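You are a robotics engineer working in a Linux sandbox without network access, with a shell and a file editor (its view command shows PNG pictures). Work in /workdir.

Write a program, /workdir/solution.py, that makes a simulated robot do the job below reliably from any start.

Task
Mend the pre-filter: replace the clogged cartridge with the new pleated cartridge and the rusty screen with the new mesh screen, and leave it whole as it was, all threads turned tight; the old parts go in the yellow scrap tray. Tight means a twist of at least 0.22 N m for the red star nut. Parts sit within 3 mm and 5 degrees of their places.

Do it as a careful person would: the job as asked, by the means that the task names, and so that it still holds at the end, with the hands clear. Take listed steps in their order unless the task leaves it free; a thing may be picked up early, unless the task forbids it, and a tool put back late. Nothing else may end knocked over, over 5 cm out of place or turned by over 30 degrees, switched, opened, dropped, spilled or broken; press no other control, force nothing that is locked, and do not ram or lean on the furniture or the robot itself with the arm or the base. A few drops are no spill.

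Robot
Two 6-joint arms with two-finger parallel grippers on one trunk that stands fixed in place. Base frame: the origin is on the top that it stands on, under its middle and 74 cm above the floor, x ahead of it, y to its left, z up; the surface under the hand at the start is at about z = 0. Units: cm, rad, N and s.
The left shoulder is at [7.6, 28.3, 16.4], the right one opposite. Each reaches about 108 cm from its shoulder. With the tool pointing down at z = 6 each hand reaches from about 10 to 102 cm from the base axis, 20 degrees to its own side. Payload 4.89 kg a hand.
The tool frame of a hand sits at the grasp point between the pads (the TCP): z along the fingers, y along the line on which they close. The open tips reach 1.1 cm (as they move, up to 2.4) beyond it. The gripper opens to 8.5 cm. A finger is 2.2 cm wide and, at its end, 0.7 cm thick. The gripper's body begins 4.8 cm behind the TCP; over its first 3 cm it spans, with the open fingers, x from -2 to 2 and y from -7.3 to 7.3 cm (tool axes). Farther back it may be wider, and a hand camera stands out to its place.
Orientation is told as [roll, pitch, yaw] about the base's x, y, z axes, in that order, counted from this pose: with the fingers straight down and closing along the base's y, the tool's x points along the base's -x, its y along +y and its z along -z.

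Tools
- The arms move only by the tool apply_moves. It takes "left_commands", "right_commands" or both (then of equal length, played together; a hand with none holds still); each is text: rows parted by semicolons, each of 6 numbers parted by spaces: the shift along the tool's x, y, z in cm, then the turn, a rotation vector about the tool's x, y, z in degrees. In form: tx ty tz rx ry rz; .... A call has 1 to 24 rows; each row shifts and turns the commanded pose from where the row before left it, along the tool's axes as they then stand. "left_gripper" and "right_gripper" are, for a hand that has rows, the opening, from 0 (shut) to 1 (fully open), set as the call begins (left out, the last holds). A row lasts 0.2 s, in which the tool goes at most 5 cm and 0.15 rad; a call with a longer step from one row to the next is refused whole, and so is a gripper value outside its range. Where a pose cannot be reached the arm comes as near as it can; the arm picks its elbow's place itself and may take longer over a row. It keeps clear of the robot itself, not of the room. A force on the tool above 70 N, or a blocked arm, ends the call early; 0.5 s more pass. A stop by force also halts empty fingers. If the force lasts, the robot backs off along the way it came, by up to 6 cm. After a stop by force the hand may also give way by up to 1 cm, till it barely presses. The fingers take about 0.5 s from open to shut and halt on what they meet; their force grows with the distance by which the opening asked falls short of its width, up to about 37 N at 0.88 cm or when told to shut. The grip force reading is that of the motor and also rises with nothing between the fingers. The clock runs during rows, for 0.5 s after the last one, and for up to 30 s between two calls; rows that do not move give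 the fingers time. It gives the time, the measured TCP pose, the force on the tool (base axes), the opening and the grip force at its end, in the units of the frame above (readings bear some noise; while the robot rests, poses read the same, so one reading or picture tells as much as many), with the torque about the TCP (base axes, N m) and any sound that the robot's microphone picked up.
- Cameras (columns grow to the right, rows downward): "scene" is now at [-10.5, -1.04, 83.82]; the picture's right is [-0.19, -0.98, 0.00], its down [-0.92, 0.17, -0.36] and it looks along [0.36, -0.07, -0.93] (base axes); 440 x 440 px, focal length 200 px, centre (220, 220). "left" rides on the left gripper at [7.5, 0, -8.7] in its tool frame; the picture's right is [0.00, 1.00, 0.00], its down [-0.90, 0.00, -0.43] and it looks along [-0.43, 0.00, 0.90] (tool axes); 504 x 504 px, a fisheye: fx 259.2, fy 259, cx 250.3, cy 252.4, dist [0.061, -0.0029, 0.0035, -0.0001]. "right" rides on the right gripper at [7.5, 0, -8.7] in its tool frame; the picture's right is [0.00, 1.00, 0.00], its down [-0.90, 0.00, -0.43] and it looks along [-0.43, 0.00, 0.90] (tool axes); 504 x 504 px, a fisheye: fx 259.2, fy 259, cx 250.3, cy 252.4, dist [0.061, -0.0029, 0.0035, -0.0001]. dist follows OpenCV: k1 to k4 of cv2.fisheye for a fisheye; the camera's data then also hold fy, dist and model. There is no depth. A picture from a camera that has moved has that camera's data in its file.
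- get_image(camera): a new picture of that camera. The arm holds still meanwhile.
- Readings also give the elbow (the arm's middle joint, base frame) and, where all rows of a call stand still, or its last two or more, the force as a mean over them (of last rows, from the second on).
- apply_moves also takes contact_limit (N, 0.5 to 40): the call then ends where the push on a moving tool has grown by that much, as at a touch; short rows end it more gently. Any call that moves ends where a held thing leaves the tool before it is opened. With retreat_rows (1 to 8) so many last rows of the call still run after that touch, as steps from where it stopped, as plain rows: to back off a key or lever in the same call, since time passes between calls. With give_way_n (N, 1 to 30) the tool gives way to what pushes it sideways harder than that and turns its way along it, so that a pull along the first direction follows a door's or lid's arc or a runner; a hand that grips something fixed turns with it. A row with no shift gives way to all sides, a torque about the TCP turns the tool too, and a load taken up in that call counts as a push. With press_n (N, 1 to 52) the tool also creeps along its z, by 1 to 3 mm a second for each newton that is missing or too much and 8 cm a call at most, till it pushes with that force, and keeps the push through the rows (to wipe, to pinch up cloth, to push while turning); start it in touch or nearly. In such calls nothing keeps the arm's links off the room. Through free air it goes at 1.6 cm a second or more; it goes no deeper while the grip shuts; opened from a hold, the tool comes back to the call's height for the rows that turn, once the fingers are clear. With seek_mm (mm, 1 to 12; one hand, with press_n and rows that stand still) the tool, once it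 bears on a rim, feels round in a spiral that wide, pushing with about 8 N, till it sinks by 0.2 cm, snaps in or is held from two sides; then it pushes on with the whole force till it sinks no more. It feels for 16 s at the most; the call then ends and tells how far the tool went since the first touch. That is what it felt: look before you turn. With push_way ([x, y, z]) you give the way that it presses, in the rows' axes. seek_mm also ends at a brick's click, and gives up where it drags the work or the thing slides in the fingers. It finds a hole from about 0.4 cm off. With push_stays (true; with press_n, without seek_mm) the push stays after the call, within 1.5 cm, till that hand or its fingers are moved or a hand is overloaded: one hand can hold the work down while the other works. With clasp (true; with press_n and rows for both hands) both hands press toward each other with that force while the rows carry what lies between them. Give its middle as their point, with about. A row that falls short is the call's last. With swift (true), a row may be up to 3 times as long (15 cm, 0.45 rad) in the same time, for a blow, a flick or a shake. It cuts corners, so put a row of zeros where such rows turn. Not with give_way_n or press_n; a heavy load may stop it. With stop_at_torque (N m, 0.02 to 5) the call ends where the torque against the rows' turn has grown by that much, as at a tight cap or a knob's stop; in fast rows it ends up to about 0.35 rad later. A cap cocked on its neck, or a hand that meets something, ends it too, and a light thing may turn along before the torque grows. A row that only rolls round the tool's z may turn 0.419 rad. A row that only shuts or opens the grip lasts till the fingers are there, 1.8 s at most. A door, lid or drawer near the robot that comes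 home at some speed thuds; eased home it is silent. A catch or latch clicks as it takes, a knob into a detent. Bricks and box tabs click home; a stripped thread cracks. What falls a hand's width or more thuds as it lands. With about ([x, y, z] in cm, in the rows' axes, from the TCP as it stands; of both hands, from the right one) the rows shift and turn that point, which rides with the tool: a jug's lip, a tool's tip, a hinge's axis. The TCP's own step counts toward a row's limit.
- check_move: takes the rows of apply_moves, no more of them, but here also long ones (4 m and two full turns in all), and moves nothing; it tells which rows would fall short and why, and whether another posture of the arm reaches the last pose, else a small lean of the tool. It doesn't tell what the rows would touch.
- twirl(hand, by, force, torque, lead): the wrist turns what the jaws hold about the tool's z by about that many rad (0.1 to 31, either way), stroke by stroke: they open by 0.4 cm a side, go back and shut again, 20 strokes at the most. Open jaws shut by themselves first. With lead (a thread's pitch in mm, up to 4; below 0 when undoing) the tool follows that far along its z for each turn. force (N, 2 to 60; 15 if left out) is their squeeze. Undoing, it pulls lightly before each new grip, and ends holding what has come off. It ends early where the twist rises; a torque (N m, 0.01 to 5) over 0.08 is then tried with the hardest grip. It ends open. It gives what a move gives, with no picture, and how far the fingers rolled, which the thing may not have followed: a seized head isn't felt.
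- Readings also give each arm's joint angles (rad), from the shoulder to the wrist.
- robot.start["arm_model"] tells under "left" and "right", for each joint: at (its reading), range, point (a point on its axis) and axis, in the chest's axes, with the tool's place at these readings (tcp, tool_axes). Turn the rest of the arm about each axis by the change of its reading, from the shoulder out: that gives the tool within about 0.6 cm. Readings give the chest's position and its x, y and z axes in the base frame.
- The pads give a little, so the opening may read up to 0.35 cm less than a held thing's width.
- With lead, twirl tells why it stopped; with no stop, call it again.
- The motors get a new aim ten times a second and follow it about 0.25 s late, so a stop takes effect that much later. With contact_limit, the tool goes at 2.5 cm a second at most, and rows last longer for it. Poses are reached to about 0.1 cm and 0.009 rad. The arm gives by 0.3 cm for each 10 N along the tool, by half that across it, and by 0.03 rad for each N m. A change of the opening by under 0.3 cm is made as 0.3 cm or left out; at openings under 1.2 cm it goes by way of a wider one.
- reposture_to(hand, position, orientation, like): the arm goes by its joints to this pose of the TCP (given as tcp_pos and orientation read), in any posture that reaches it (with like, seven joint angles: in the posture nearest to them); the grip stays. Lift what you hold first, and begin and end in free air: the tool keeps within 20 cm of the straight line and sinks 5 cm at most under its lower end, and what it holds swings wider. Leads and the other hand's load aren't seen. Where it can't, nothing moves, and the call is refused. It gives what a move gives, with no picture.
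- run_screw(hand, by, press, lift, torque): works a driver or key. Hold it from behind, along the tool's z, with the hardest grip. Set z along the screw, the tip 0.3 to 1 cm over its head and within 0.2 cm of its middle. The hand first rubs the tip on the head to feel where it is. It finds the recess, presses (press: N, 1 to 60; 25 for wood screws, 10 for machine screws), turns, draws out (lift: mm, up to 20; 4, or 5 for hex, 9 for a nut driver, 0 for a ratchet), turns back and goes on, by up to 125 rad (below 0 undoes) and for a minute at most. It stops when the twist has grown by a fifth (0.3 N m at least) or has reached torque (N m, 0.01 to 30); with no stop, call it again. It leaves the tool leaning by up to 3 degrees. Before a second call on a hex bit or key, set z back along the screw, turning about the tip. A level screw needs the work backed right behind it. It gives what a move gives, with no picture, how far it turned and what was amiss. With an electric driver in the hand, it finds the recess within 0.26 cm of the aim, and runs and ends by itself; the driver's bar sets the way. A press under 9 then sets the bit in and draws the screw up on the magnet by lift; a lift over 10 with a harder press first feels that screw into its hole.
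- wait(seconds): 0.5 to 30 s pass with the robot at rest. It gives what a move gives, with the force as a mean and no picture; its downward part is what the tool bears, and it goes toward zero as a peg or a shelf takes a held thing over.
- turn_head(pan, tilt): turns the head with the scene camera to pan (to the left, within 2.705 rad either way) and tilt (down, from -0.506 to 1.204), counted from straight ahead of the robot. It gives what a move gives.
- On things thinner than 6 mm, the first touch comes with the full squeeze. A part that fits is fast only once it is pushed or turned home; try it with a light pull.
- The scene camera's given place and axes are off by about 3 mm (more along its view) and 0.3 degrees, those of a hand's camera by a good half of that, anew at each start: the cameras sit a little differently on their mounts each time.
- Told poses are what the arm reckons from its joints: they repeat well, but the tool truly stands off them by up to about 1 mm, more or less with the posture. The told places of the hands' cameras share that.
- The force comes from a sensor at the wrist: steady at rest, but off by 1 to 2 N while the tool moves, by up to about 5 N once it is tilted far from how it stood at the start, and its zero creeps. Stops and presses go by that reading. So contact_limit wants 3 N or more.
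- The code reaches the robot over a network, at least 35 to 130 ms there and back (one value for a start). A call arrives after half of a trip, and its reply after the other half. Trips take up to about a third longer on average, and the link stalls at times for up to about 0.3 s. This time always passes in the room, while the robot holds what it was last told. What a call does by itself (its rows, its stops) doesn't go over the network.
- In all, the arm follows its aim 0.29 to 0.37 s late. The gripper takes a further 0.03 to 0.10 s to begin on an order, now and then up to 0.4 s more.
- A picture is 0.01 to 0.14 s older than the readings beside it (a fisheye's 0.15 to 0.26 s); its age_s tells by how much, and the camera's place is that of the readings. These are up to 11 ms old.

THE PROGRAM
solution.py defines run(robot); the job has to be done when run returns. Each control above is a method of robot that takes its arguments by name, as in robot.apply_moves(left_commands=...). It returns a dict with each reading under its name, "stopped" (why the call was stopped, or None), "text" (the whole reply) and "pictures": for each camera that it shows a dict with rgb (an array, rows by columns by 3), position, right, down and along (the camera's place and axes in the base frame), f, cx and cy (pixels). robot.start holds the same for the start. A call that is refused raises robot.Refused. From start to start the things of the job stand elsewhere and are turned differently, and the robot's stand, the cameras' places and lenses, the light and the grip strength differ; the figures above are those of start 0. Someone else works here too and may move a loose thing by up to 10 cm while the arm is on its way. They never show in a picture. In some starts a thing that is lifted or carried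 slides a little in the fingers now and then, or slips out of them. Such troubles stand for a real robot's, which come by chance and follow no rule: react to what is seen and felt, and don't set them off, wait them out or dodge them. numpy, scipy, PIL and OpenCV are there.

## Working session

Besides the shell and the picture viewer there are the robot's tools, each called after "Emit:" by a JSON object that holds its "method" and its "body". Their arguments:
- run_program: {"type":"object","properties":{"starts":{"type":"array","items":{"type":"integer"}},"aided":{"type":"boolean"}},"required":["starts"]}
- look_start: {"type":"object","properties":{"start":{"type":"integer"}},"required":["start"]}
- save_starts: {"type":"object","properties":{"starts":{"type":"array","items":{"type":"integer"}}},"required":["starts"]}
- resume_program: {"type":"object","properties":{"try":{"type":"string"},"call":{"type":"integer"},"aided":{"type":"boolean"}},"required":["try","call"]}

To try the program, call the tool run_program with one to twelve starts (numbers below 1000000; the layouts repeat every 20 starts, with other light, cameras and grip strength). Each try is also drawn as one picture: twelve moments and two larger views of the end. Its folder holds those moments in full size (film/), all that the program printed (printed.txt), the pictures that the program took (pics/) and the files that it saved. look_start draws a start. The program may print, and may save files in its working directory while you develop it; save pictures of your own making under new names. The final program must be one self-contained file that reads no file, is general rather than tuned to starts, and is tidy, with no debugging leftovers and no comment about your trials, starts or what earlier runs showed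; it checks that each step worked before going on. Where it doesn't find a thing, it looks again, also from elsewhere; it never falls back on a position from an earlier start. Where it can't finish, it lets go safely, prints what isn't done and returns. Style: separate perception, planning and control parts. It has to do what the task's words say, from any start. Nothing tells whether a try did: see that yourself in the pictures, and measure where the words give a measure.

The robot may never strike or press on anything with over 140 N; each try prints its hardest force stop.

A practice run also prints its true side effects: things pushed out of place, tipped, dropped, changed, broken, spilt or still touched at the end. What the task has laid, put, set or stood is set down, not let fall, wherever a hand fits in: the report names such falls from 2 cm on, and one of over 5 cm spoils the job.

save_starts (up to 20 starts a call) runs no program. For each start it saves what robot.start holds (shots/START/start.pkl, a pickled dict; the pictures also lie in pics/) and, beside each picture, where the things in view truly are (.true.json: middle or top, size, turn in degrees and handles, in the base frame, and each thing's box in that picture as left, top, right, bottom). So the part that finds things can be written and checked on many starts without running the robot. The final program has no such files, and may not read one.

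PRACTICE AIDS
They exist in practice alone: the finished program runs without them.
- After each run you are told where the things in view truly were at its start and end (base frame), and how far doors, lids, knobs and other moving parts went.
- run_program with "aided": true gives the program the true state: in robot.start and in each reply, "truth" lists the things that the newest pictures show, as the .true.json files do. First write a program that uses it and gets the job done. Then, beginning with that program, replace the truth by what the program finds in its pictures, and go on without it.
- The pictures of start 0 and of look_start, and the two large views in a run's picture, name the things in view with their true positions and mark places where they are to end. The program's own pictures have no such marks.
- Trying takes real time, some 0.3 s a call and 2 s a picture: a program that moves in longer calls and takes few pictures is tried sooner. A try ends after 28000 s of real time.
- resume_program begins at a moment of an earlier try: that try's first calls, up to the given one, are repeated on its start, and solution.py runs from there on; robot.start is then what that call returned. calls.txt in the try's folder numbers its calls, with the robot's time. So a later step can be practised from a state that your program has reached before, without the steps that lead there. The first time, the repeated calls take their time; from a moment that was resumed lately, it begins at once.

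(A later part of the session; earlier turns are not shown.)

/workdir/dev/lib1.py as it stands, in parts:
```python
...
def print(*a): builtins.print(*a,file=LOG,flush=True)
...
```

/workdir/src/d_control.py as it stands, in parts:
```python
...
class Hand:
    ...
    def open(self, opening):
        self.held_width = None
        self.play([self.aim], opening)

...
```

```bash
cd /workdir; cat src/e_job.py dev/trace.py dev/build.sh dev/sm.py
```

```text
# --------------------------------------------------------------------------------------------- the job

STROKE = 360 * 6 / 7        # six of the nut's seven lobes, so that each new grip finds it the same way
TIGHT, SEATED = 0.30, 0.10  # N m
TRIES = 4


def opening_for(part):
    return 2 * part.radius + 2.0


class Job:
    def __init__(self, robot):
        self.robot = robot
        self.hand = Hand(robot, 'left')
        self.mount = np.zeros(3)
        self.world = self.planner = None
        self.held = self.hold = None        # the part in the fingers, and its place in the tool's axes

    # Looking

    def look(self, camera='left'):
        picture = self.robot.get_image(camera=camera)['pictures'][camera]
        return View(picture, self.mount if camera == 'left' else np.zeros(3))

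    def clear_the_view(self):
        """Fold the right arm out to its side, and bring the left hand high over the near part of the table."""
        right = Hand(self.robot, 'right')
        right.move(right.aim.raised_to(44), Pose.leaning([45, -50, 44], -30), Pose.leaning([20, -78, 44], -80))
        self.hand.move(self.hand.aim.raised_to(38), Pose.leaning([28, 16, 36], 0))

    def survey(self):
        """Find the board, the tray, the leaflet, the filter and the new parts."""
        views = [View(self.robot.start['pictures']['scene']), self.look()]
        for x, y in ((30, 0), (30, 24), (34, -10)):
            found = [find_board(views), find_tray(views), find_leaflet(views)]
            if min(score for _, score in found) > 0.35:
                board = found[0][0]
                nut = find_upright(views[-1], NUT, at_height(board.centre, NUT.seat), 12,
                                   lambda spots, part: np.full(len(spots), COLLAR.seat))
                if nut:
                    break
            self.robot.turn_head(pan=0.0, tilt=1.15)
            self.hand.move(Pose.leaning([x, y, 36], 0))
            views = [self.look('scene'), self.look()]
        else:
            raise Trouble('the filter, its board, the tray or the leaflet was not found')
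        self.world = World(*(rect for rect, _ in found), nut.top[:2], [OLD_CARTRIDGE, OLD_SCREEN, DOME, COLLAR, NUT], {})
        self.planner = Planner(Arm(self.robot.start), self.world)
        for part in (NEW_CARTRIDGE, NEW_SCREEN):
            self.world.loose[part] = (find_upright(views[-1], part, at_height(board.centre, 0), 34, self.world.support)
                                      or self.search(part, board.centre))

    def search(self, part, near):
        """Look for a loose part from above, first round the point where it was and then over the whole table."""
        centre = self.world.board.centre
        for spot in (near, centre + (2, 16), centre + (6, -14), centre + (8, 2)):
            self.travel([Pose.leaning(at_height([max(spot[0], 15) + 9, np.clip(spot[1], -15, 20)], 28), heading)
                         for heading in (0, -40, 40)])
            place = find_upright(self.look(), part, at_height(spot, part.height), 18, self.world.support)
            if place:
                return place
        raise Trouble(f'the {part.name} was not found')

    def centre_on_nut(self):
        """See the nut from above and from two opposite sides; that fixes the rod's axis and the camera's offset."""
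        hand, world = self.hand, self.world
        over = Pose.leaning(at_height(world.rod, NUT.seat + 4), -20)
        self.travel([over.shifted(-7.5 * over.axes()[:, 0])], opening_for(NUT))
        sightings = []
        for turn in (None, 0, 180):
            if turn is not None:
                first = hand.middle_heading() - STROKE / 2
                hand.move(Pose.leaning(over.position, first + 180 - turn))
            view = self.look()
            nut = find_upright(view, NUT, at_height(world.rod, NUT.seat), 3,
                               lambda spots, part: np.full(len(spots), COLLAR.seat))
            if not nut:
                raise Trouble('the nut was not found on the filter')
            sightings.append((view, nut.top))
            world.rod = nut.top[:2]
        world.rod, self.mount = calibrate(sightings)

    def check_hold(self, view):
        """Measure how the held part sits in the fingers."""
        place = find_held(view, self.held, self.hand.pose.to_base(self.hold))
        if place:
            self.hold = self.hand.pose.to_tool(place)

    # Carrying

    def travel(self, goals, opening=None):
        """Go to the first of the goals that a clear route leads to, and return it."""
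        hand = self.hand
        load = [part_spheres(self.held, self.hold)] if self.held else []
        hang = self.held.height - self.held.depth if self.held else 0
        for goal in goals:
            for route in self.planner.routes(hand.aim, goal, opening or hand.width, load, hang):
                if hand.can_follow(route):
                    hand.move(*route, step=3.5 if self.held else 4.5, opening=opening)
                    return goal
        raise NoWay('there is no clear way for the arm')

    def come_over(self, hold, places, rise, opening, skip):
        """Travel to `rise` cm over the first of the places that the hand can come down on. Returns it with the pose."""
        hand = self.hand
        for place in places:
            for pose in self.planner.approaches(hold, place, opening, skip, preferred=-20):
                over = pose.shifted(rise * place.axis)
                if not hand.can_follow([hand.aim.raised_to(CRUISE), over.raised_to(CRUISE), pose.shifted(-0.8 * UP)]):
                    continue
                try:
                    self.travel([over], None if self.held else opening)
                except NoWay:
                    continue
                return place, pose
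        raise Trouble('there is no clear way for the hand')

    def grip(self, part, place):
        """Shut the fingers on the part at this place. Returns whether they hold it."""
        if not self.hand.shut_on(part):
            self.hand.open(opening_for(part))
            return False
        self.held, self.hold = part, self.hand.pose.to_tool(place)
        self.hold.top[1] = 0
        self.hold.axis = unit(self.hold.axis * (1, 0, 1))
        self.world.loose.pop(part, None)
        return True

    def let_go(self):
        """Open the fingers and rise clear of the part."""
        part, self.held = self.held, None
        self.hand.open(opening_for(part) - 0.4)
        self.hand.move(self.hand.aim.shifted(UP * (max(part.depth, 0) + 4)), step=2.5)

    def lift_off(self, part):
        """Take the topmost part off the rod."""
        hand, place = self.hand, self.world.seat_of(part)
        hold = usual_hold(part)
        rise = ROD_TOP + 3.2 - part.seat + part.depth
        _, pose = self.come_over(hold, [place], rise, opening_for(part), ('filter',))
        hand.trim(pose.shifted(UP * (part.depth + 3.0)))
        if hand.feel(pose, 6.0, 0.5) or not self.grip(part, place):
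            raise Trouble(f'the {part.name} could not be gripped')
        self.check_hold(self.look())
        clear = hand.aim.shifted(UP * (ROD_TOP + 0.7 - part.seat + part.height))
        if hand.feel(clear, 15.0, 0.5):
            raise Trouble(f'the {part.name} sticks on the rod')
        self.world.fitted.remove(part)

    def pick_up(self, part):
        """Grip a loose part where it now stands, and lift it."""
        hand, world = self.hand, self.world
        hold, opening = usual_hold(part), opening_for(part)
        for _ in range(2 * TRIES):
            known = world.loose[part]
            _, pose = self.come_over(hold, [known], part.depth + 7, opening, (part,))
            place = self.approach(part, pose)
            if place and self.grip(part, place):
                hand.move(hand.aim.shifted(2 * UP), step=1.0)
                self.check_hold(self.look())
                return
        raise Trouble(f'the {part.name} could not be picked up')

    def approach(self, part, pose):
        """Bring the open fingers down round a loose part, looking on the way. None if it is no longer there."""
        hand, world, hold = self.hand, self.world, usual_hold(part)
        planned = world.loose[part]
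        views = []
        for stage in ('over', 'beside', 'near', 'round'):
            place = world.loose[part]
            goal = pose_for(hold, place, pose.heading)
            if stage == 'beside':
                if not part.lean:
                    continue
                hand.move(hand.aim.shifted(self.sidestep()))
            elif stage == 'near':
                hand.move(goal.shifted((part.depth + 3.2) * place.axis), step=2.5)
            elif stage == 'round' and hand.feel(goal, 5.0, 0.5):
                hand.move(hand.aim.shifted(6 * UP), step=2.5)
                return None
            views.append(self.look())
            seen = find_upright(views[-1], part, place.top, 0.8, world.support)
            if not seen or np.linalg.norm(seen.top - planned.top) > 1.2:
                world.loose[part] = (find_upright(views[-1], part, place.top, 12, world.support)
                                     or self.search(part, place.top))
                return None
            world.loose[part] = refine(views[-3:], part, seen, 0.3, 10)[0] if part.lean else seen
        hand.trim(pose_for(hold, world.loose[part], pose.heading), 0.1)
        return world.loose[part]

    def sidestep(self):
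        """A clear step sideways, for a second look at what is under the hand."""
        hand = self.hand
        across = hand.aim.axes()[:, 1] * (1, 1, 0)
        for step in (8 * across, -8 * across, 5 * across, -5 * across):
            goal = hand.aim.shifted(step)
            if self.planner.clearance(interpolate(hand.aim, [goal], 2.5), hand.width) > 0.5 and hand.can_follow([goal]):
                return step
        return 4 * UP

    def set_down(self, places):
        """Stand the held part on the first of the places that can be reached."""
        hand, part = self.hand, self.held
        place, pose = self.come_over(self.hold, places, 5.0, opening_for(part), ())
        self.check_hold(self.look())
        pose = pose_for(self.hold, place, pose.heading)
        hand.move(pose.shifted(1.2 * UP), step=2.0)
        if not hand.feel(pose.shifted(-1.2 * UP)):
            raise Trouble(f'the {part.name} found nothing to stand on')
        self.world.loose[part] = place
        self.let_go()

    # Fitting

    def line_up(self):
        """Bring the held part's hole over the rod's tip. Returns the pose in which the part would be seated."""
        hand, world, part = self.hand, self.world, self.held
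        rise = ROD_TOP + 2.0 - part.seat + part.height
        heading = self.planner.approaches(self.hold, world.seat_of(part), opening_for(part), ('filter',), -20)[0].heading
        over = pose_for(self.hold, world.seat_of(part), heading).shifted(rise * UP)
        back = turn_about_z(heading).apply([5.5 if part.lean else 7.5, 0, 0])
        self.travel([over.shifted(back)])
        view = self.look()
        self.check_hold(view)
        tip = find_rod_tip(view, world.rod, 0.8)
        if tip is not None:
            world.rod = tip
        return pose_for(self.hold, world.seat_of(part), heading)

    def slide_down(self, seated, slack):
        """Lower the held part down the rod till it stops within `slack` of the seated pose."""
        hand, part = self.hand, self.held
        over = seated.shifted(UP * (ROD_TOP + 0.4 - part.seat + part.height))
        hand.move(over.shifted(UP))
        hand.trim(over)
        free = hand.force
        stalls = 0
        for _ in range(16):
            height = hand.pose.position[2]
            touched = hand.feel(Pose(at_height(hand.aim.position, seated.position[2] - 0.8), seated.heading, seated.swing), 5.0, 0.4)
            if hand.pose.position[2] < seated.position[2] + slack:
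                if touched:
                    return
                break
            hand.rest()
            side = (hand.force - free) * (1, 1, 0)
            stalls = stalls + 1 if hand.pose.position[2] > height - 0.25 else 0
            if stalls > 3:
                break
            if stalls >= 2:
                hand.press(8.0, 5.0)
            else:
                hand.move(hand.aim.shifted(0.15 * UP + 0.015 * side + 0.04 * unit(side) * (np.linalg.norm(side) > 0.8)))
        raise Trouble(f'the {part.name} did not go down onto its seat')

    def fit(self, part):
        self.slide_down(self.line_up(), 0.4)
        self.world.fitted.append(part)
        self.let_go()

    def turn_nut(self, degrees, rate, **options):
        """Turn the gripped nut about its axis, following the thread. Returns whether it went all the way."""
        start = self.hand.aim
        count = int(np.ceil(abs(degrees) / rate))
        poses = [Pose(start.position + UP * THREAD_PITCH * turn / 360, start.heading + turn, start.swing)
                 for turn in np.linspace(0, degrees, count + 1)[1:]]
        return self.hand.play(poses, **options)

    def regrip_nut(self, heading):
        hand = self.hand
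        hand.open(opening_for(NUT) - 0.4)
        goal = Pose.leaning(at_height(self.world.rod, hand.aim.position[2]), heading)
        hand.play(interpolate(hand.aim, [goal], 1.0, 0.38) if abs(heading - hand.aim.heading) > 1 else [goal])
        if not hand.shut_on(NUT):
            raise Trouble('the nut could not be gripped')

    def unscrew_nut(self):
        hand, world = self.hand, self.world
        first = hand.middle_heading() - STROKE / 2
        hand.trim(Pose.leaning(at_height(world.rod, NUT.seat - NUT.depth), first))
        for stroke in range(14):
            self.regrip_nut(first)
            self.turn_nut(STROKE, 22)
            start = hand.aim
            if stroke >= 6:
                if not hand.feel(start.shifted(1.2 * UP), 4.0, 0.2):
                    self.held, self.hold = NUT, usual_hold(NUT)
                    world.fitted.remove(NUT)
                    return
                hand.move(start)
        raise Trouble('the nut does not come off')

    def screw_on_nut(self):
        hand, world = self.hand, self.world
        seated = self.line_up()
        hand.move(seated.shifted(4 * UP))
        first = hand.middle_heading() + STROKE / 2
        seated = pose_for(self.hold, world.seat_of(NUT), first)
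        hand.move(seated.shifted(4 * UP))
        self.slide_down(seated, 1.1)
        self.held = None
        for stroke in range(14):
            if not self.turn_nut(-STROKE, 22 if stroke < 5 else 7, stop_at_torque=SEATED):
                break
            self.regrip_nut(first)
        else:
            raise Trouble('the nut does not draw tight')
        self.tighten_nut(first)
        world.fitted.append(NUT)
        self.held = NUT
        self.let_go()

    def tighten_nut(self, first):
        hand = self.hand
        self.regrip_nut(hand.aim.heading + 360 / 7 * max(0, min(2, int((first - hand.aim.heading) / (360 / 7)))))
        hand.rest()
        zero = hand.torque[2]
        for _ in range(20):
            twist = hand.torque[2] - zero
            if abs(twist) >= TIGHT:
                return
            self.turn_nut(-10, 0.8, stop_at_torque=max(TIGHT + 0.03 - abs(twist), 0.05))
            hand.rest()
        raise Trouble('the nut does not draw tight')

    # The steps

    def mend(self):
        self.clear_the_view()
        self.survey()
        self.centre_on_nut()
        self.unscrew_nut()
        self.set_down(self.planner.parking_spots(NUT))
        for part in (COLLAR, DOME):
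            self.lift_off(part)
            self.set_down(self.planner.parking_spots(part))
        for part in (OLD_SCREEN, OLD_CARTRIDGE):
            self.lift_off(part)
            self.set_down(self.planner.tray_spots(part))
        for part in (NEW_CARTRIDGE, NEW_SCREEN, DOME, COLLAR):
            self.pick_up(part)
            self.fit(part)
        self.pick_up(NUT)
        self.screw_on_nut()
        self.hand.move(self.hand.aim.raised_to(CRUISE + 5))


def run(robot):
    Job(robot).mend()


# ---- development harness (never in the final file)
import pickle, time, traceback, builtins
np.set_printoptions(suppress=True, precision=2, linewidth=200)
_LOG = open('log.txt', 'w'); _SHOTS = []; _N = [0]; _T = [0.0]; _TRUTH = {}
def _log(*a): builtins.print(*a, file=_LOG, flush=True)
def _f(v):
    if isinstance(v, Part): return v.name
    if isinstance(v, Place): return 'P(%s %s)' % (v.top, v.axis)
    if isinstance(v, Pose): return 'Q(%s h%.0f %s)' % (v.position, v.heading, np.degrees(v.swing).round(1))
    if isinstance(v, Rect): return 'R(%s %.1f)' % (v.centre, v.yaw)
    if isinstance(v, View): return 'V%d' % v.picture.get('n', -1)
    if isinstance(v, (list, tuple)): return '[' + ','.join(_f(x) for x in v[:3]) + ']'
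    if isinstance(v, float): return '%.2f' % v
    if isinstance(v, np.ndarray) and v.size > 6: return 'arr'
    if callable(v) or hasattr(v, '__next__'): return '_'
    return str(v)
class _Proxy:
    def __init__(s, r): s._r = r; s.start = r.start; s.Refused = r.Refused
    def __getattr__(s, name):
        fn = getattr(s._r, name)
        def call(**kw):
            rep = fn(**kw); _N[0] += 1; _T[0] = rep.get('time_s', _T[0])
            if name == 'get_image':
                pic = rep['pictures'][kw['camera']]; pic['n'] = len(_SHOTS)
                _SHOTS.append(dict(tag='/'.join(_STACK[1:])[-44:], cam=kw['camera'], pic=pic, truth=rep.get('truth'), read={k: v for k, v in rep.items() if k.startswith('left')}))
                _TRUTH.update({t['name']: t for t in rep.get('truth', [])})
                _log('   #%d shot %d' % (_N[0], pic['n']))
            elif name == 'check_move':
                if 'fall short' in rep['text']: _log('   #%d check' % _N[0], rep['text'][26:110])
            elif 'right_commands' not in kw:
                o = {k: (round(v, 2) if isinstance(v, float) else v) for k, v in kw.items() if 'commands' not in k and k != 'push_way'}
                ex = {k: v for k, v in rep.items() if not k.startswith(('left', 'right', 'chest', 'head', 'stop')) and k not in ('text', 'truth', 'pictures', 'time_s')}
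                _log(('   #%d t%.0f %s%s p%s F%s Tz%.2f w%.2f %s %s' % (_N[0], _T[0], name[:4], o or '', rep['left_tcp_pos'], rep['left_contact_force'], rep['left_torque'][2], rep['left_width'], 'STOP ' + str(rep['stopped'])[8:100] if rep['stopped'] else '', ex or '')).replace(', ', ',').replace("'", '').replace('left_', ''))
            return rep
        return call
_STACK = []
_TN = {'star nut': 'red star nut', 'collar': 'black sealing collar', 'dome': 'clear sight dome'}
def _wrap(owner, name, enter):
    fn = getattr(owner, name) if owner else globals()[name]
    def w(*a, **k):
        args = a[1:] if owner else a
        if enter: _log('>', name, *[_f(x) for x in args]); _STACK.append(name[:8] + ''.join(':' + x.name[:4] for x in args if isinstance(x, Part)))
        try: out = fn(*a, **k)
        finally:
            if enter: _STACK.pop()
        if not enter:
            tr = ''
            for x in args:
                if isinstance(x, Part):
                    t = _TRUTH.get(_TN.get(x.name, x.name))
                    if t: tr = 'TRUE %s top%.1f tilt%s' % (t['centre'], t['centre'][2] + x.height / 2 * np.cos(np.radians(t['tilt'])), t['tilt'])
            if name == 'find_rod_tip': tr = 'TRUE %s' % _TRUTH.get('brass pre-filter head', {}).get('centre')
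            _log('  =', name, *[_f(x) for x in args[:2]], '->', _f(out), tr)
        return out
    if owner: setattr(owner, name, w)
    else: globals()[name] = w
for _n, _v in list(vars(Job).items()):
    if callable(_v) and not _n.startswith('_') and _n not in ('look', 'check_hold', 'turn_nut', 'regrip_nut'): _wrap(Job, _n, True)
for _n in [n for n in list(globals()) if n.startswith('find_') and n != 'find_rectangle'] + ['calibrate']: _wrap(None, _n, False)
_run = run
def run(robot):
    t0 = time.time()
    try: _run(_Proxy(robot))
    except Exception:
        _log(traceback.format_exc()); print(traceback.format_exc()[-300:])
    finally:
        pickle.dump(_SHOTS, open('shots.pkl', 'wb')); print('t %.0f real %.0f shots %d' % (_T[0], time.time() - t0, len(_SHOTS)))
#!/bin/bash
# build.sh [final]
cd /workdir; cat src/[a-e]_*.py > solution.py; [ "$1" = final ] || cat dev/trace.py $1 >> solution.py
python -m py_compile solution.py && (python -m pyflakes solution.py 2>/dev/null | head); wc -l solution.py
import sys, pickle
from PIL import Image, ImageDraw
# sm.py run cols size crop idx...
S=pickle.load(open(f'/workdir/runs/{sys.argv[1]}/shots.pkl','rb'))
cols,size=int(sys.argv[2]),int(sys.argv[3]); crop=tuple(int(v) for v in sys.argv[4].split(','))
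idx=[int(v) for v in sys.argv[5:]]
h=int(size*(crop[3]-crop[1])/(crop[2]-crop[0]))
W=Image.new('RGB',(cols*size,((len(idx)+cols-1)//cols)*h))
for k,i in enumerate(idx):
    im=Image.fromarray(S[i]['pic']['rgb']).crop(crop).resize((size,h),Image.LANCZOS)
    ImageDraw.Draw(im).text((3,3),'%d %s'%(i,S[i]['tag']),fill=(255,255,0)); W.paste(im,((k%cols)*size,(k//cols)*h))
W.save('/workdir/v/a.png')
```

```bash
cd /workdir; ls runs; ls runs/009_start22 runs/009_start22/film | head -50; python dev/sm.py 009_start22 4 380 0,0,504,504 0 1 3 5 7 9 11 13 15 16 17 18
```

```text
002_start0
003_start0
004_start0
005_start0
006_start1
006_start10
006_start11
006_start12
006_start2
006_start3
006_start4
006_start5
006_start6
006_start7
006_start8
006_start9
007_start11
007_start17
007_start2
007_start5
008_start1
008_start2
008_start3
008_start4
008_start5
008_start6
009_start20
009_start22
009_start25
009_start26
009_start31
009_start37
runs/009_start22:
calls.txt
film
film.png
log.txt
pics
printed.txt
shots.pkl
solution.py

runs/009_start22/film:
00_0s.png
01_28s.png
02_63s.png
03_89s.png
04_114s.png
05_168s.png
06_213s.png
07_302s.png
08_375s.png
09_465s.png
10_640s.png
11_694s.png
```

View /workdir/v/a.png

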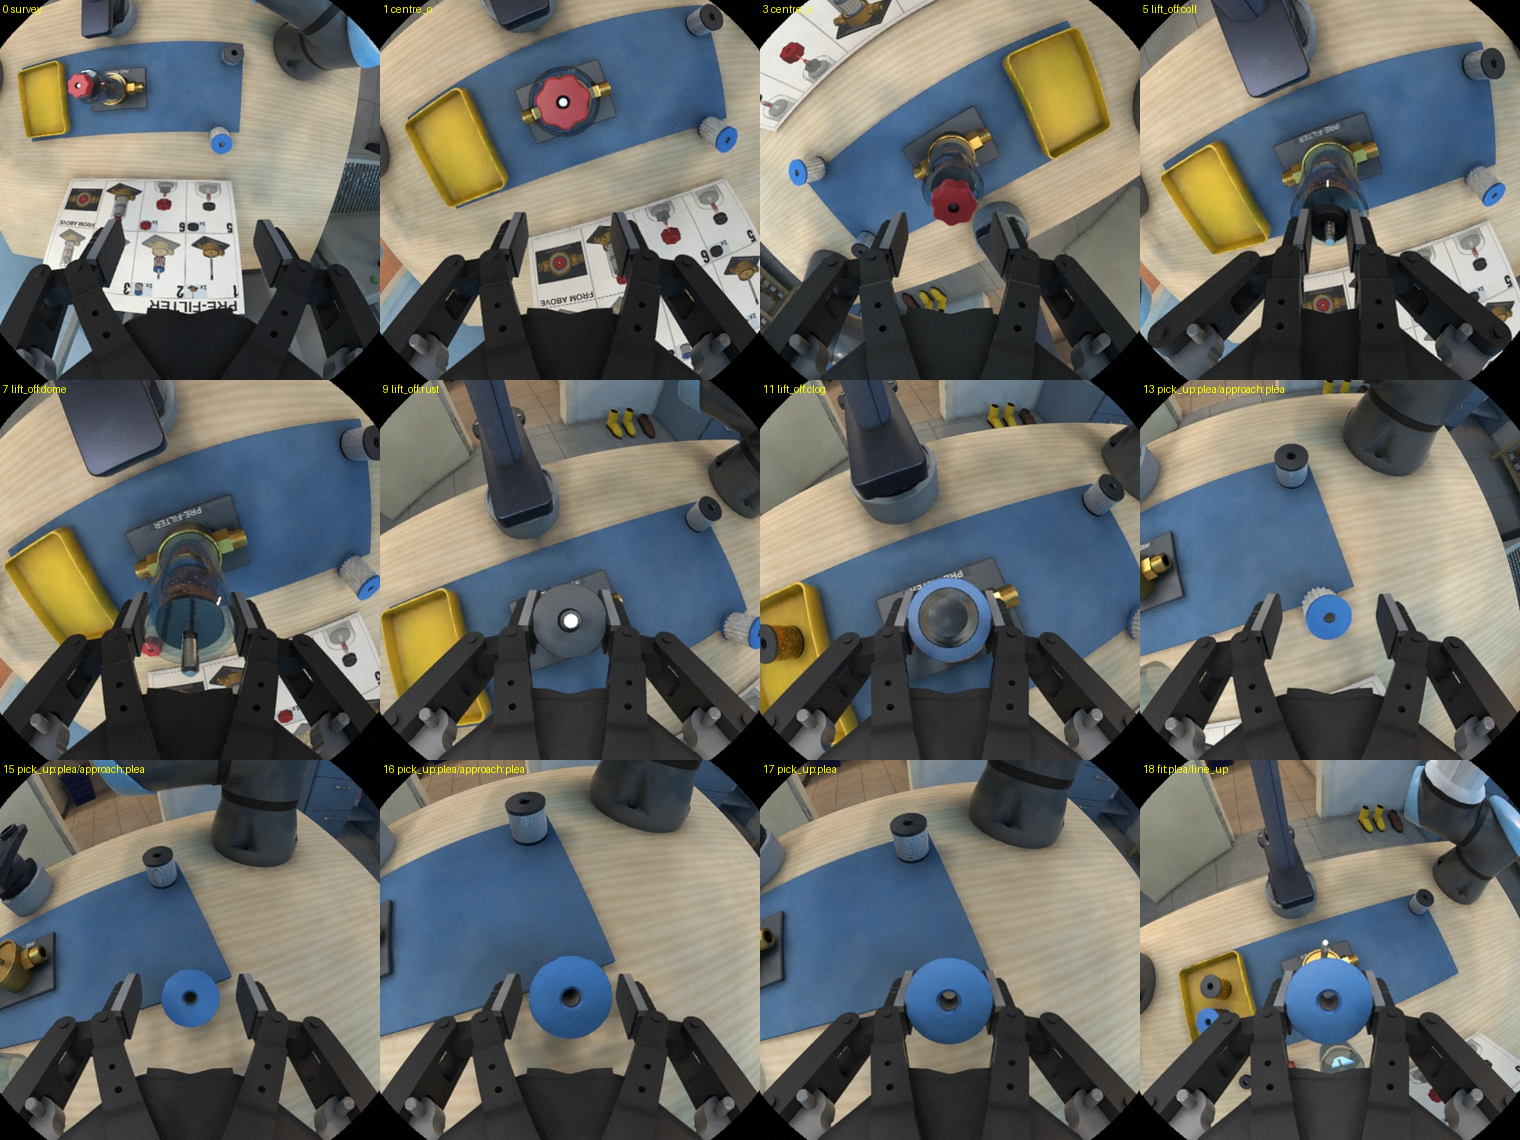

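```bash
cd /workdir; grep -n "screw_on" runs/009_start22/log.txt | head; awk '/> screw_on_nut/,0' runs/009_start22/log.txt | cut -c1-190 | head -90; echo; tail -32 runs/009_start20/log.txt | grep -v "^  File\|^    [a-zA-Z^~]" | cut -c1-220
```

```text
391:> screw_on_nut
503:    self.screw_on_nut()
508:  File "solution.py", line 1007, in screw_on_nut
> screw_on_nut
> line_up
> travel [Q([24.45 -2.21 22.51] h-20 [ 0.  -0.6 -0. ])]
   #290 t502 appl p[24.4,-2.09,22.56] F[0.0,0.8,-0.5] Tz0.04 w3.32  
   #291 shot 39
  = find_held V39 star nut -> P([24.35 -2.07 21.55] [-0.01  0.01  1.  ]) TRUE [24.3, -2.1, 20.6] top21.5 tilt1
  = find_rod_tip V39 [17.34  0.38] -> [17.33  0.39] TRUE [17.2, 0.4, 9.2]
   #292 t504 appl p[17.31,0.42,23.11] F[0.2,1.2,-0.8] Tz0.01 w3.32  
   #293 t508 appl p[17.27,0.49,23.05] F[-0.6,1.0,-0.5] Tz0.01 w3.32  
> slide_down Q([17.32  0.46 19.11] h97 [ 0.  -0.6 -0. ]) 1.10
   #294 t509 appl p[17.24,0.59,21.87] F[0.1,1.1,-0.4] Tz0.05 w3.32  
   #295 t511 appl p[17.27,0.58,20.95] F[-0.1,1.0,0.0] Tz0.04 w3.32  
   #296 t512 appl p[17.29,0.4,20.82] F[-0.4,1.4,-0.4] Tz0.03 w3.32  
   #297 t513 appl p[17.28,0.47,20.92] F[-0.4,1.2,-0.4] Tz0.01 w3.32  
   #298 t515 appl p[17.4,0.48,20.92] F[-0.2,1.2,-0.3] Tz0.03 w3.32  
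   #299 t516 appl{contact_limit: 5.0} p[17.36,0.5,20.61] F[0.1,1.1,-0.6] Tz0.03 w3.32 STOP in row 3 (left hand): the force on the tool changed by as much as was asked; the commanded p 
   #300 t517 wait{seconds: 0.5} p[17.36,0.49,20.61] F[0.4,1.2,-0.4] Tz0.02 w3.32  
   #301 t518 appl p[17.36,0.49,20.7] F[0.2,1.1,-0.7] Tz0.02 w3.32  
   #302 t520 appl{contact_limit: 5.0} p[17.31,0.52,20.49] F[-0.3,1.4,0.3] Tz0.00 w3.32 STOP in row 3 (left hand): the force on the tool changed by as much as was asked; the commanded p 
   #303 t521 wait{seconds: 0.5} p[17.34,0.49,20.57] F[-3.5,3.4,2.1] Tz0.02 w3.32  
   #304 t522 appl p[17.33,0.49,20.65] F[-0.2,1.1,-0.2] Tz0.01 w3.32  
   #305 t524 appl{contact_limit: 5.0} p[17.3,0.51,20.54] F[-0.3,1.6,0.2] Tz0.02 w3.32 STOP in row 2 (left hand): the force on the tool changed by as much as was asked; the commanded p 
   #306 t525 wait{seconds: 0.5} p[17.3,0.51,20.55] F[-0.2,1.4,-0.2] Tz0.02 w3.32  
   #307 t532 appl{press_n: 8.0,seek_mm: 5.0} p[17.22,0.65,20.03] F[0.7,1.9,0.0] Tz0.00 w3.32 STOP in row 2 (left hand): it sank and bears again,or is held from two sides; the commanded pose 
   #308 t533 appl{contact_limit: 5.0} p[17.22,0.65,20.03] F[0.0,1.0,0.5] Tz0.00 w3.32 STOP in row 3 (left hand): the force on the tool changed by as much as was asked; the commanded p 
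   #309 t539 appl{stop_at_torque: 0.1} p[17.09,0.47,19.92] F[-4.4,-5.7,-0.7] Tz0.05 w3.32  
   #310 t541 appl{gripper: 0.61} p[17.05,0.47,19.91] F[-0.4,0.6,-0.6] Tz0.01 w5.25  
   #311 t545 appl p[17.28,0.32,19.83] F[-0.2,1.0,-0.8] Tz0.02 w5.25  
   #312 t546 appl{gripper: 0.0} p[17.26,0.31,19.84] F[-0.4,1.1,-0.7] Tz0.02 w3.44  
   #313 t551 appl{stop_at_torque: 0.1} p[17.28,0.33,19.73] F[-0.6,-0.4,0.1] Tz0.04 w3.40  
   #314 t552 appl{gripper: 0.61} p[17.28,0.33,19.72] F[-0.1,0.9,-0.2] Tz0.02 w5.25  
   #315 t556 appl p[17.28,0.33,19.69] F[0.1,0.9,-0.4] Tz0.02 w5.25  
   #316 t558 appl{gripper: 0.0} p[17.27,0.33,19.71] F[-0.2,1.0,-0.1] Tz0.01 w3.53  
   #317 t564 appl{stop_at_torque: 0.1} p[17.26,0.33,19.61] F[-0.3,0.7,-0.2] Tz0.07 w3.53  
   #318 t565 appl{gripper: 0.61} p[17.26,0.33,19.61] F[-0.3,1.0,-0.3] Tz0.04 w5.21  
   #319 t569 appl p[17.28,0.33,19.57] F[0.3,1.0,-0.7] Tz0.03 w5.25  
   #320 t570 appl{gripper: 0.0} p[17.25,0.33,19.59] F[0.3,1.1,-0.5] Tz0.04 w3.57  
   #321 t575 appl{stop_at_torque: 0.1} p[17.27,0.33,19.48] F[-0.2,0.9,0.0] Tz0.07 w3.57  
   #322 t576 appl{gripper: 0.61} p[17.27,0.33,19.48] F[-0.2,0.8,-0.4] Tz0.03 w5.17  
   #323 t580 appl p[17.29,0.33,19.45] F[-0.1,0.8,-0.5] Tz0.00 w5.17  
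   #324 t582 appl{gripper: 0.0} p[17.26,0.32,19.47] F[-0.3,1.2,-0.3] Tz0.00 w3.59  
   #325 t588 appl{stop_at_torque: 0.1} p[17.29,0.32,19.35] F[-1.0,1.2,2.7] Tz0.05 w3.59  
   #326 t589 appl{gripper: 0.61} p[17.3,0.34,19.25] F[-0.3,0.3,-0.5] Tz0.00 w5.21  
   #327 t593 appl p[17.31,0.33,19.3] F[-0.1,1.1,-0.7] Tz0.02 w5.21  
   #328 t594 appl{gripper: 0.0} p[17.27,0.31,19.3] F[-0.3,0.9,-0.5] Tz0.04 w3.57  
   #329 t601 appl{stop_at_torque: 0.1} p[17.26,0.38,19.23] F[0.1,0.7,-0.6] Tz0.05 w3.57  
   #330 t608 appl{stop_at_torque: 0.1} p[17.29,0.34,19.19] F[-0.2,0.1,-0.9] Tz0.02 w3.57  
   #331 t610 appl{gripper: 0.61} p[17.29,0.34,19.28] F[-0.6,1.2,-0.6] Tz0.03 w5.25  
   #332 t614 appl p[17.31,0.34,19.24] F[-0.6,0.8,-0.8] Tz0.01 w5.25  
   #333 t615 appl{gripper: 0.0} p[17.27,0.33,19.25] F[-0.6,0.9,-0.5] Tz0.02 w3.49  
   #334 t625 appl{stop_at_torque: 0.1} p[17.26,0.38,19.18] F[0.2,0.6,-2.6] Tz0.05 w3.49  
   #335 t630 appl{stop_at_torque: 0.1} p[17.28,0.34,19.18] F[-0.3,0.3,-3.1] Tz0.15 w3.36  
   #336 t632 appl{gripper: 0.61} p[17.28,0.34,19.27] F[0.4,0.8,-0.6] Tz0.02 w5.25  
   #337 t636 appl p[17.29,0.33,19.24] F[-0.4,0.9,-0.5] Tz0.03 w5.27  
   #338 t637 appl{gripper: 0.0} p[17.27,0.33,19.25] F[-0.3,1.0,-0.3] Tz0.03 w3.44  
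   #339 t638 appl{stop_at_torque: 0.1} p[17.28,0.31,19.28] F[-0.1,1.0,-0.6] Tz0.03 w3.36 STOP in row 2 (left hand): the torque grew by the amount asked; the commanded pose is now the mea 
> tighten_nut 97.28
   #340 t639 appl{gripper: 0.61} p[17.28,0.31,19.27] F[-0.2,0.9,-0.8] Tz0.03 w5.25  
   #341 t640 appl p[17.38,0.41,19.25] F[-0.3,0.7,-0.9] Tz0.05 w5.25  
   #342 t641 appl{gripper: 0.0} p[17.27,0.41,19.25] F[-2.9,0.6,-1.2] Tz0.05 w3.32  
   #343 t642 wait{seconds: 0.5} p[17.28,0.41,19.25] F[-3.0,0.5,-1.3] Tz0.05 w3.32  
   #344 t648 appl{stop_at_torque: np.float64(0.33)} p[17.28,0.41,19.25] F[-0.3,0.4,-0.3] Tz0.03 w3.32 STOP in row 11 (left hand): the torque grew by the amount asked; the commanded pose is n
   #345 t650 wait{seconds: 0.5} p[17.28,0.41,19.25] F[-0.2,0.5,-0.6] Tz0.02 w3.32  
   #346 t651 appl{stop_at_torque: np.float64(0.3)} p[17.28,0.42,19.25] F[-0.2,0.7,-0.5] Tz-0.29 w3.32 STOP in row 3 (left hand): the torque grew by the amount asked; the commanded pose is no
   #347 t652 wait{seconds: 0.5} p[17.28,0.41,19.25] F[0.0,0.7,-0.6] Tz-0.21 w3.32  
   #348 t653 appl{stop_at_torque: np.float64(0.07)} p[17.28,0.41,19.25] F[0.2,0.5,-0.4] Tz-0.23 w3.32 STOP in row 3 (left hand): the torque grew by the amount asked; the commanded pose is no
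   #349 t654 wait{seconds: 0.5} p[17.28,0.41,19.25] F[-0.4,1.1,0.4] Tz-0.14 w3.32  
   #350 t656 appl{stop_at_torque: np.float64(0.14)} p[17.28,0.41,19.25] F[-0.7,1.5,0.7] Tz-0.23 w3.32 STOP in row 3 (left hand): the torque grew by the amount asked; the commanded pose is no
   #351 t657 wait{seconds: 0.5} p[17.28,0.41,19.25] F[-0.9,1.4,0.6] Tz-0.09 w3.32  
   #352 t658 appl{stop_at_torque: np.float64(0.19)} p[17.28,0.41,19.25] F[-0.5,1.0,0.1] Tz-0.12 w3.32 STOP in row 3 (left hand): the torque grew by the amount asked; the commanded pose is no
   #353 t659 wait{seconds: 0.5} p[17.28,0.41,19.25] F[-0.4,0.8,-0.4] Tz-0.15 w3.32  
   #354 t660 appl{stop_at_torque: np.float64(0.13)} p[17.28,0.41,19.25] F[-0.5,0.6,-0.2] Tz0.02 w3.32 STOP in row 3 (left hand): the torque grew by the amount asked; the commanded pose is no
   #355 t661 wait{seconds: 0.5} p[17.28,0.41,19.25] F[-0.4,0.5,-0.3] Tz0.01 w3.32  
   #356 t662 appl{stop_at_torque: np.float64(0.29)} p[17.28,0.41,19.24] F[-0.1,0.9,0.3] Tz-0.28 w3.32 STOP in row 3 (left hand): the torque grew by the amount asked; the commanded pose is no
   #357 t664 wait{seconds: 0.5} p[17.28,0.41,19.24] F[-0.1,0.9,0.0] Tz-0.17 w3.32  
   #358 t665 appl{stop_at_torque: np.float64(0.11)} p[17.28,0.41,19.24] F[-0.3,1.1,-0.1] Tz-0.20 w3.32 STOP in row 3 (left hand): the torque grew by the amount asked; the commanded pose is n
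   #359 t666 wait{seconds: 0.5} p[17.28,0.41,19.24] F[-0.2,0.6,-0.3] Tz-0.15 w3.32  
   #360 t667 appl{stop_at_torque: np.float64(0.13)} p[17.28,0.41,19.24] F[-0.3,0.6,-0.1] Tz-0.02 w3.32 STOP in row 3 (left hand): the torque grew by the amount asked; the commanded pose is n
   #361 t668 wait{seconds: 0.5} p[17.28,0.41,19.24] F[-0.3,0.5,-0.3] Tz-0.03 w3.32  
   #362 t669 appl{stop_at_torque: np.float64(0.25)} p[17.28,0.41,19.24] F[-0.2,0.6,-0.4] Tz-0.01 w3.32 STOP in row 3 (left hand): the torque grew by the amount asked; the commanded pose is n
   #363 t671 wait{seconds: 0.5} p[17.28,0.41,19.24] F[-0.3,0.6,-0.2] Tz-0.03 w3.32  
   #364 t672 appl{stop_at_torque: np.float64(0.25)} p[17.28,0.41,19.24] F[-0.1,0.6,-0.3] Tz-0.02 w3.32 STOP in row 3 (left hand): the torque grew by the amount asked; the commanded pose is n
   #365 t673 wait{seconds: 0.5} p[17.28,0.41,19.24] F[-0.3,0.6,-0.5] Tz-0.02 w3.32  
   #366 t674 appl{stop_at_torque: np.float64(0.26)} p[17.28,0.41,19.24] F[-0.1,0.3,-0.1] Tz-0.14 w3.32 STOP in row 3 (left hand): the torque grew by the amount asked; the commanded pose is n
   #367 t675 wait{seconds: 0.5} p[17.28,0.41,19.24] F[-0.5,0.5,-0.1] Tz-0.11 w3.32  
   #368 t676 appl{stop_at_torque: np.float64(0.17)} p[17.28,0.41,19.24] F[-0.2,0.4,-0.2] Tz0.02 w3.32 STOP in row 3 (left hand): the torque grew by the amount asked; the commanded pose is no
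   #369 t678 wait{seconds: 0.5} p[17.28,0.41,19.24] F[-0.3,0.6,-0.1] Tz0.03 w3.32  
   #370 t679 appl{stop_at_torque: np.float64(0.31)} p[17.28,0.41,19.24] F[0.1,0.6,0.1] Tz-0.12 w3.32 STOP in row 3 (left hand): the torque grew by the amount asked; the commanded pose is now
   #371 t680 wait{seconds: 0.5} p[17.28,0.41,19.24] F[-0.2,0.6,0.3] Tz-0.11 w3.32  
   #372 t681 appl{stop_at_torque: np.float64(0.17)} p[17.28,0.41,19.24] F[-0.4,0.4,0.0] Tz0.03 w3.32 STOP in row 3 (left hand): the torque grew by the amount asked; the commanded pose is now

               ~~^^^^^^^^^
               ~~^^^^^^^^^
                  ~~~~~~~~~~~~~~^^^^^^^^^^^^^^^^^^^^^^^^^^^^^^^^^^^^^^^^^^^^^^^
               ~~^^^^^^^^^
               ~~^^^^^^^^^
           ~~~~~~~~~^^^^^^^^^^^^^^^^^^^^^^^^^^^^^^^^^^^^^^^^^^^^^^^^^^^^^^^^^^^^^^^^^^^^^^^
<run_path>.Slipped: it slipped out of the fingers
```

```bash
cd /workdir; sed -n 326,340p runs/009_start22/calls.txt | cut -c1-150; grep -n "#" runs/009_start20/log.txt | tail -8 | cut -c1-220
cat > solution.py <<'EOF'
import numpy as np
def run(robot):
    def turn(deg, rows, still=2):
        r = robot.apply_moves(left_commands=';'.join([f'0 0 {0.125*deg/360/rows:.5f} 0 0 {deg/rows:.4f}']*rows + ['0 0 0 0 0 0']*still))
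        return r
    r = robot.wait(seconds=0.5); print('zero', r['left_torque'], r['left_orientation'])
    out=[]; total=0; zero=r['left_torque'][2]
    def show(r): out.append('%d:%.2f/%.1f/%.2f' % (total, r['left_torque'][2], np.degrees(r['left_orientation'][2]), r['left_width']))
    step=20
    for i in range(70):
        r = turn(step, 2); total+=step; show(r)
        t=r['left_torque'][2]-zero
        if t>0.07: step=3
        if t>0.36 or total>330: break
    print(' '.join(out))
    for i in range(4): print(robot.wait(seconds=0.5)['left_torque'][2], end=' ')
    print(robot.apply_moves(left_commands='0 0 0 0 0 0', left_gripper=0.65)['text'][-400:])
EOF
```

```text
326 589.3 s apply_moves
327 593.2 s apply_moves
328 594.4 s apply_moves
329 601.1 s apply_moves
330 607.7 s apply_moves
331 609.7 s apply_moves
332 613.5 s apply_moves
333 615.2 s apply_moves
334 624.9 s apply_moves
335 629.8 s apply_moves
336 631.8 s apply_moves
337 635.6 s apply_moves
338 636.8 s apply_moves
339 637.8 s apply_moves
340 638.9 s apply_moves
50:   #36 t79 appl{gripper: 0.0} p[17.04,0.55,19.65] F[-0.2,-0.2,0.3] Tz-0.03 w3.43  
51:   #37 t83 appl p[17.06,0.54,19.78] F[-1.3,-0.2,-3.4] Tz0.00 w3.33  
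52:   #38 t84 appl{gripper: 0.61} p[17.05,0.54,19.89] F[-0.7,0.2,0.0] Tz0.00 w5.25  
53:   #39 t87 appl p[17.06,0.58,19.81] F[-0.7,0.2,0.2] Tz0.00 w5.25  
54:   #40 t89 appl{gripper: 0.0} p[17.06,0.58,19.83] F[-0.7,0.2,-0.2] Tz-0.03 w3.43  
55:   #41 t93 appl p[17.06,0.57,19.95] F[-0.3,0.1,-0.3] Tz-0.02 w3.33  
56:   #42 t94 appl{contact_limit: 4.0} p[17.05,0.57,21.14] F[-0.4,-0.2,-0.5] Tz-0.01 w3.33  
60:   #45 t98 appl p[26.41,-5.93,25.29] F[-0.4,-0.2,0.3] Tz0.00 w2.31 STOP in row 13 (left hand): the held thing left the tool; the commanded pose is now the measured  {heard: thud}
```

Emit:
{"method": "resume_program", "body": {"try": "009_start22", "call": 333}}

```text
start 22: the program ran to its end; ended at 654 s after 25 calls; force stops 0; side effects: none; picture: runs/010_start22/film.png
truly, at the start (base frame, cm): pleated cartridge middle [28.1, 22.7, 3.2], turned 70.0 degrees; mesh screen middle [10.4, 24.6, 2.9], turned 147.0 degrees; clear sight dome middle [17.0, 0.5, 9.9], turned -90.0 degrees; red star nut middle [17.0, 0.5, 17.2], turned -90.0 degrees; clogged cartridge middle [17.0, 0.5, 7.4], turned -90.0 degrees; rusty screen middle [17.0, 0.5, 12.4], turned -90.0 degrees; scrap tray top [17.0, -19.0, 1.0], turned -90.0 degrees; pre-filter leaflet middle [48.1, 5.3, 13.3], turned -91.0 degrees
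truly, at the end (base frame, cm): pleated cartridge middle [17.2, 0.4, 7.4], turned 63.0 degrees; mesh screen middle [17.3, 0.3, 12.4], turned 145.0 degrees; clear sight dome middle [17.2, 0.3, 9.9], turned -85.0 degrees; red star nut middle [17.3, 0.4, 17.2], turned -164.0 degrees; clogged cartridge middle [19.6, -19.3, 3.8], turned -99.0 degrees; rusty screen middle [14.1, -18.0, 3.3], turned -91.0 degrees; scrap tray top [17.0, -19.0, 1.0], turned -90.0 degrees; brass pre-filter head middle [17.3, 0.4, 9.2], turned -89.0 degrees; blue service board middle [17.0, 0.5, 0.3], turned -90.0 degrees; yellow scrap tray middle [17.0, -19.0, 2.1], turned -90.0 degrees; pre-filter leaflet middle [49.0, 5.4, 13.3], turned -93.0 degrees
zero [-0.09, -0.12, 0.01] [0.0, -0.002, 1.698]
20:0.03/77.4/3.49 40:0.01/57.3/3.49 60:0.02/37.2/3.49 80:0.02/17.2/3.49 100:0.02/-2.6/3.49 120:-0.03/-22.9/3.49 140:0.03/-42.7/3.49 160:0.00/-62.7/3.49 180:0.03/-82.8/3.49 200:0.03/-102.7/3.49 220:0.00/-122.5/3.49 240:0.03/-142.5/3.49 260:0.02/-162.8/3.49 280:0.00/177.2/3.49 300:0.03/157.3/3.49 320:0.24/137.6/3.32 323:0.32/135.0/3.32 326:0.37/132.1/3.32 329:0.49/129.0/3.32
0.39 0.3 0.26 0.21 force: [0.31, 0.07, 0.26]
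right_torque: [0.05, 0.04, 0.02]
right_width: 8.53
right_finger_force: 0.0
right_joint angles: [-1.559, -0.274, 0.0, 1.562, 1.286, 1.571, -0.159]
right_elbow: [6.58, -30.49, 57.3]
left joints allow a turn about the tool's z of: [0.0, -6.109]
chest position: [-0.02, -0.01, 16.38]
chest axes: [[1.0, 0.0, 0.0], [0.0, 1.0, 0.0], [0.0, 0.0, 1.0]]
head pan, tilt: [0.086, 1.206]
```

```bash
cd /workdir; python dev/sm.py 009_start22 5 320 130,130,374,440 8 27 28 29 6 33 34 39 23 24; python - <<'EOF'
import pickle,glob
for r in sorted(glob.glob('/workdir/runs/009_*')):
    S=pickle.load(open(r+'/shots.pkl','rb')); print(r[-7:], ' '.join('%d:%s'%(i,s['tag'][-13:].replace('approach','ap')) for i,s in enumerate(S))[:700])
print(S[10]['truth'][:2], S[10]['read'], [k for k in S[10]['pic']])
EOF
```

```text
start20 0:survey 1:centre_o 2:centre_o 3:centre_o
start22 0:survey 1:centre_o 2:centre_o 3:centre_o 4:set_down 5:lift_off:coll 6:set_down 7:lift_off:dome 8:set_down 9:lift_off:rust 10:set_down 11:lift_off:clog 12:set_down 13:ap:plea 14:ap:plea 15:ap:plea 16:ap:plea 17:pick_up:plea 18::plea/line_up 19:ap:mesh 20:ap:mesh 21:ap:mesh 22:ap:mesh 23:pick_up:mesh 24::mesh/line_up 25:ap:dome 26:ap:dome 27:ap:dome 28:pick_up:dome 29::dome/line_up 30:ap:coll 31:ap:coll 32:ap:coll 33:pick_up:coll 34::coll/line_up 35:ap:star 36:ap:star 37:ap:star 38:pick_up:star 39:ew_on/line_up
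start25 0:survey 1:centre_o 2:centre_o 3:centre_o 4:set_down 5:lift_off:coll 6:set_down 7:lift_off:dome 8:set_down 9:lift_off:rust 10:set_down 11:lift_off:clog 12:set_down 13:ap:plea 14:ap:plea 15:a/search:plea 16:ap:plea 17:ap:plea 18:a/search:plea 19:ap:plea 20:ap:plea 21:a/search:plea 22:ap:plea 23:ap:plea 24:ap:plea 25:ap:plea 26:a/search:plea 27:ap:plea 28:ap:plea 29:a/search:plea 30:ap:plea 31:ap:plea 32:ap:plea 33:ap:plea 34:a/search:plea
start26 0:survey 1:centre_o 2:centre_o 3:centre_o 4:set_down 5:lift_off:coll 6:set_down 7:lift_off:dome 8:set_down
start31 0:survey 1:centre_o 2:centre_o 3:centre_o 4:set_down 5:lift_off:coll 6:set_down 7:lift_off:dome 8:set_down 9:lift_off:rust 10:set_down 11:lift_off:clog 12:set_down 13:ap:plea 14:ap:plea 15:ap:plea 16:ap:plea 17:pick_up:plea 18::plea/line_up 19:ap:mesh 20:ap:mesh
start37 0:survey 1:centre_o 2:centre_o 3:centre_o 4:set_down 5:lift_off:coll 6:set_down 7:lift_off:dome 8:set_down 9:lift_off:rust 10:set_down 11:lift_off:clog 12:set_down 13:ap:plea 14:ap:plea 15:ap:plea 16:ap:plea 17:pick_up:plea 18::plea/line_up
[{'name': 'pleated cartridge', 'centre': [27.8, 18.3, 3.2], 'size': [4.4, 4.4, 5.5], 'yaw': 42.0, 'tilt': 17, 'foot_top_z': [-0.3, 6.7]}, {'name': 'mesh screen', 'centre': [15.1, 21.4, 2.8], 'size': [4.0, 4.0, 4.5], 'yaw': -64.0, 'tilt': 0, 'foot_top_z': [0.6, 5.1]}] {} ['position', 'right', 'down', 'along', 'f', 'cx', 'cy', 'fy', 'dist', 'model', 'age_s', 'rgb', 'n']
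```

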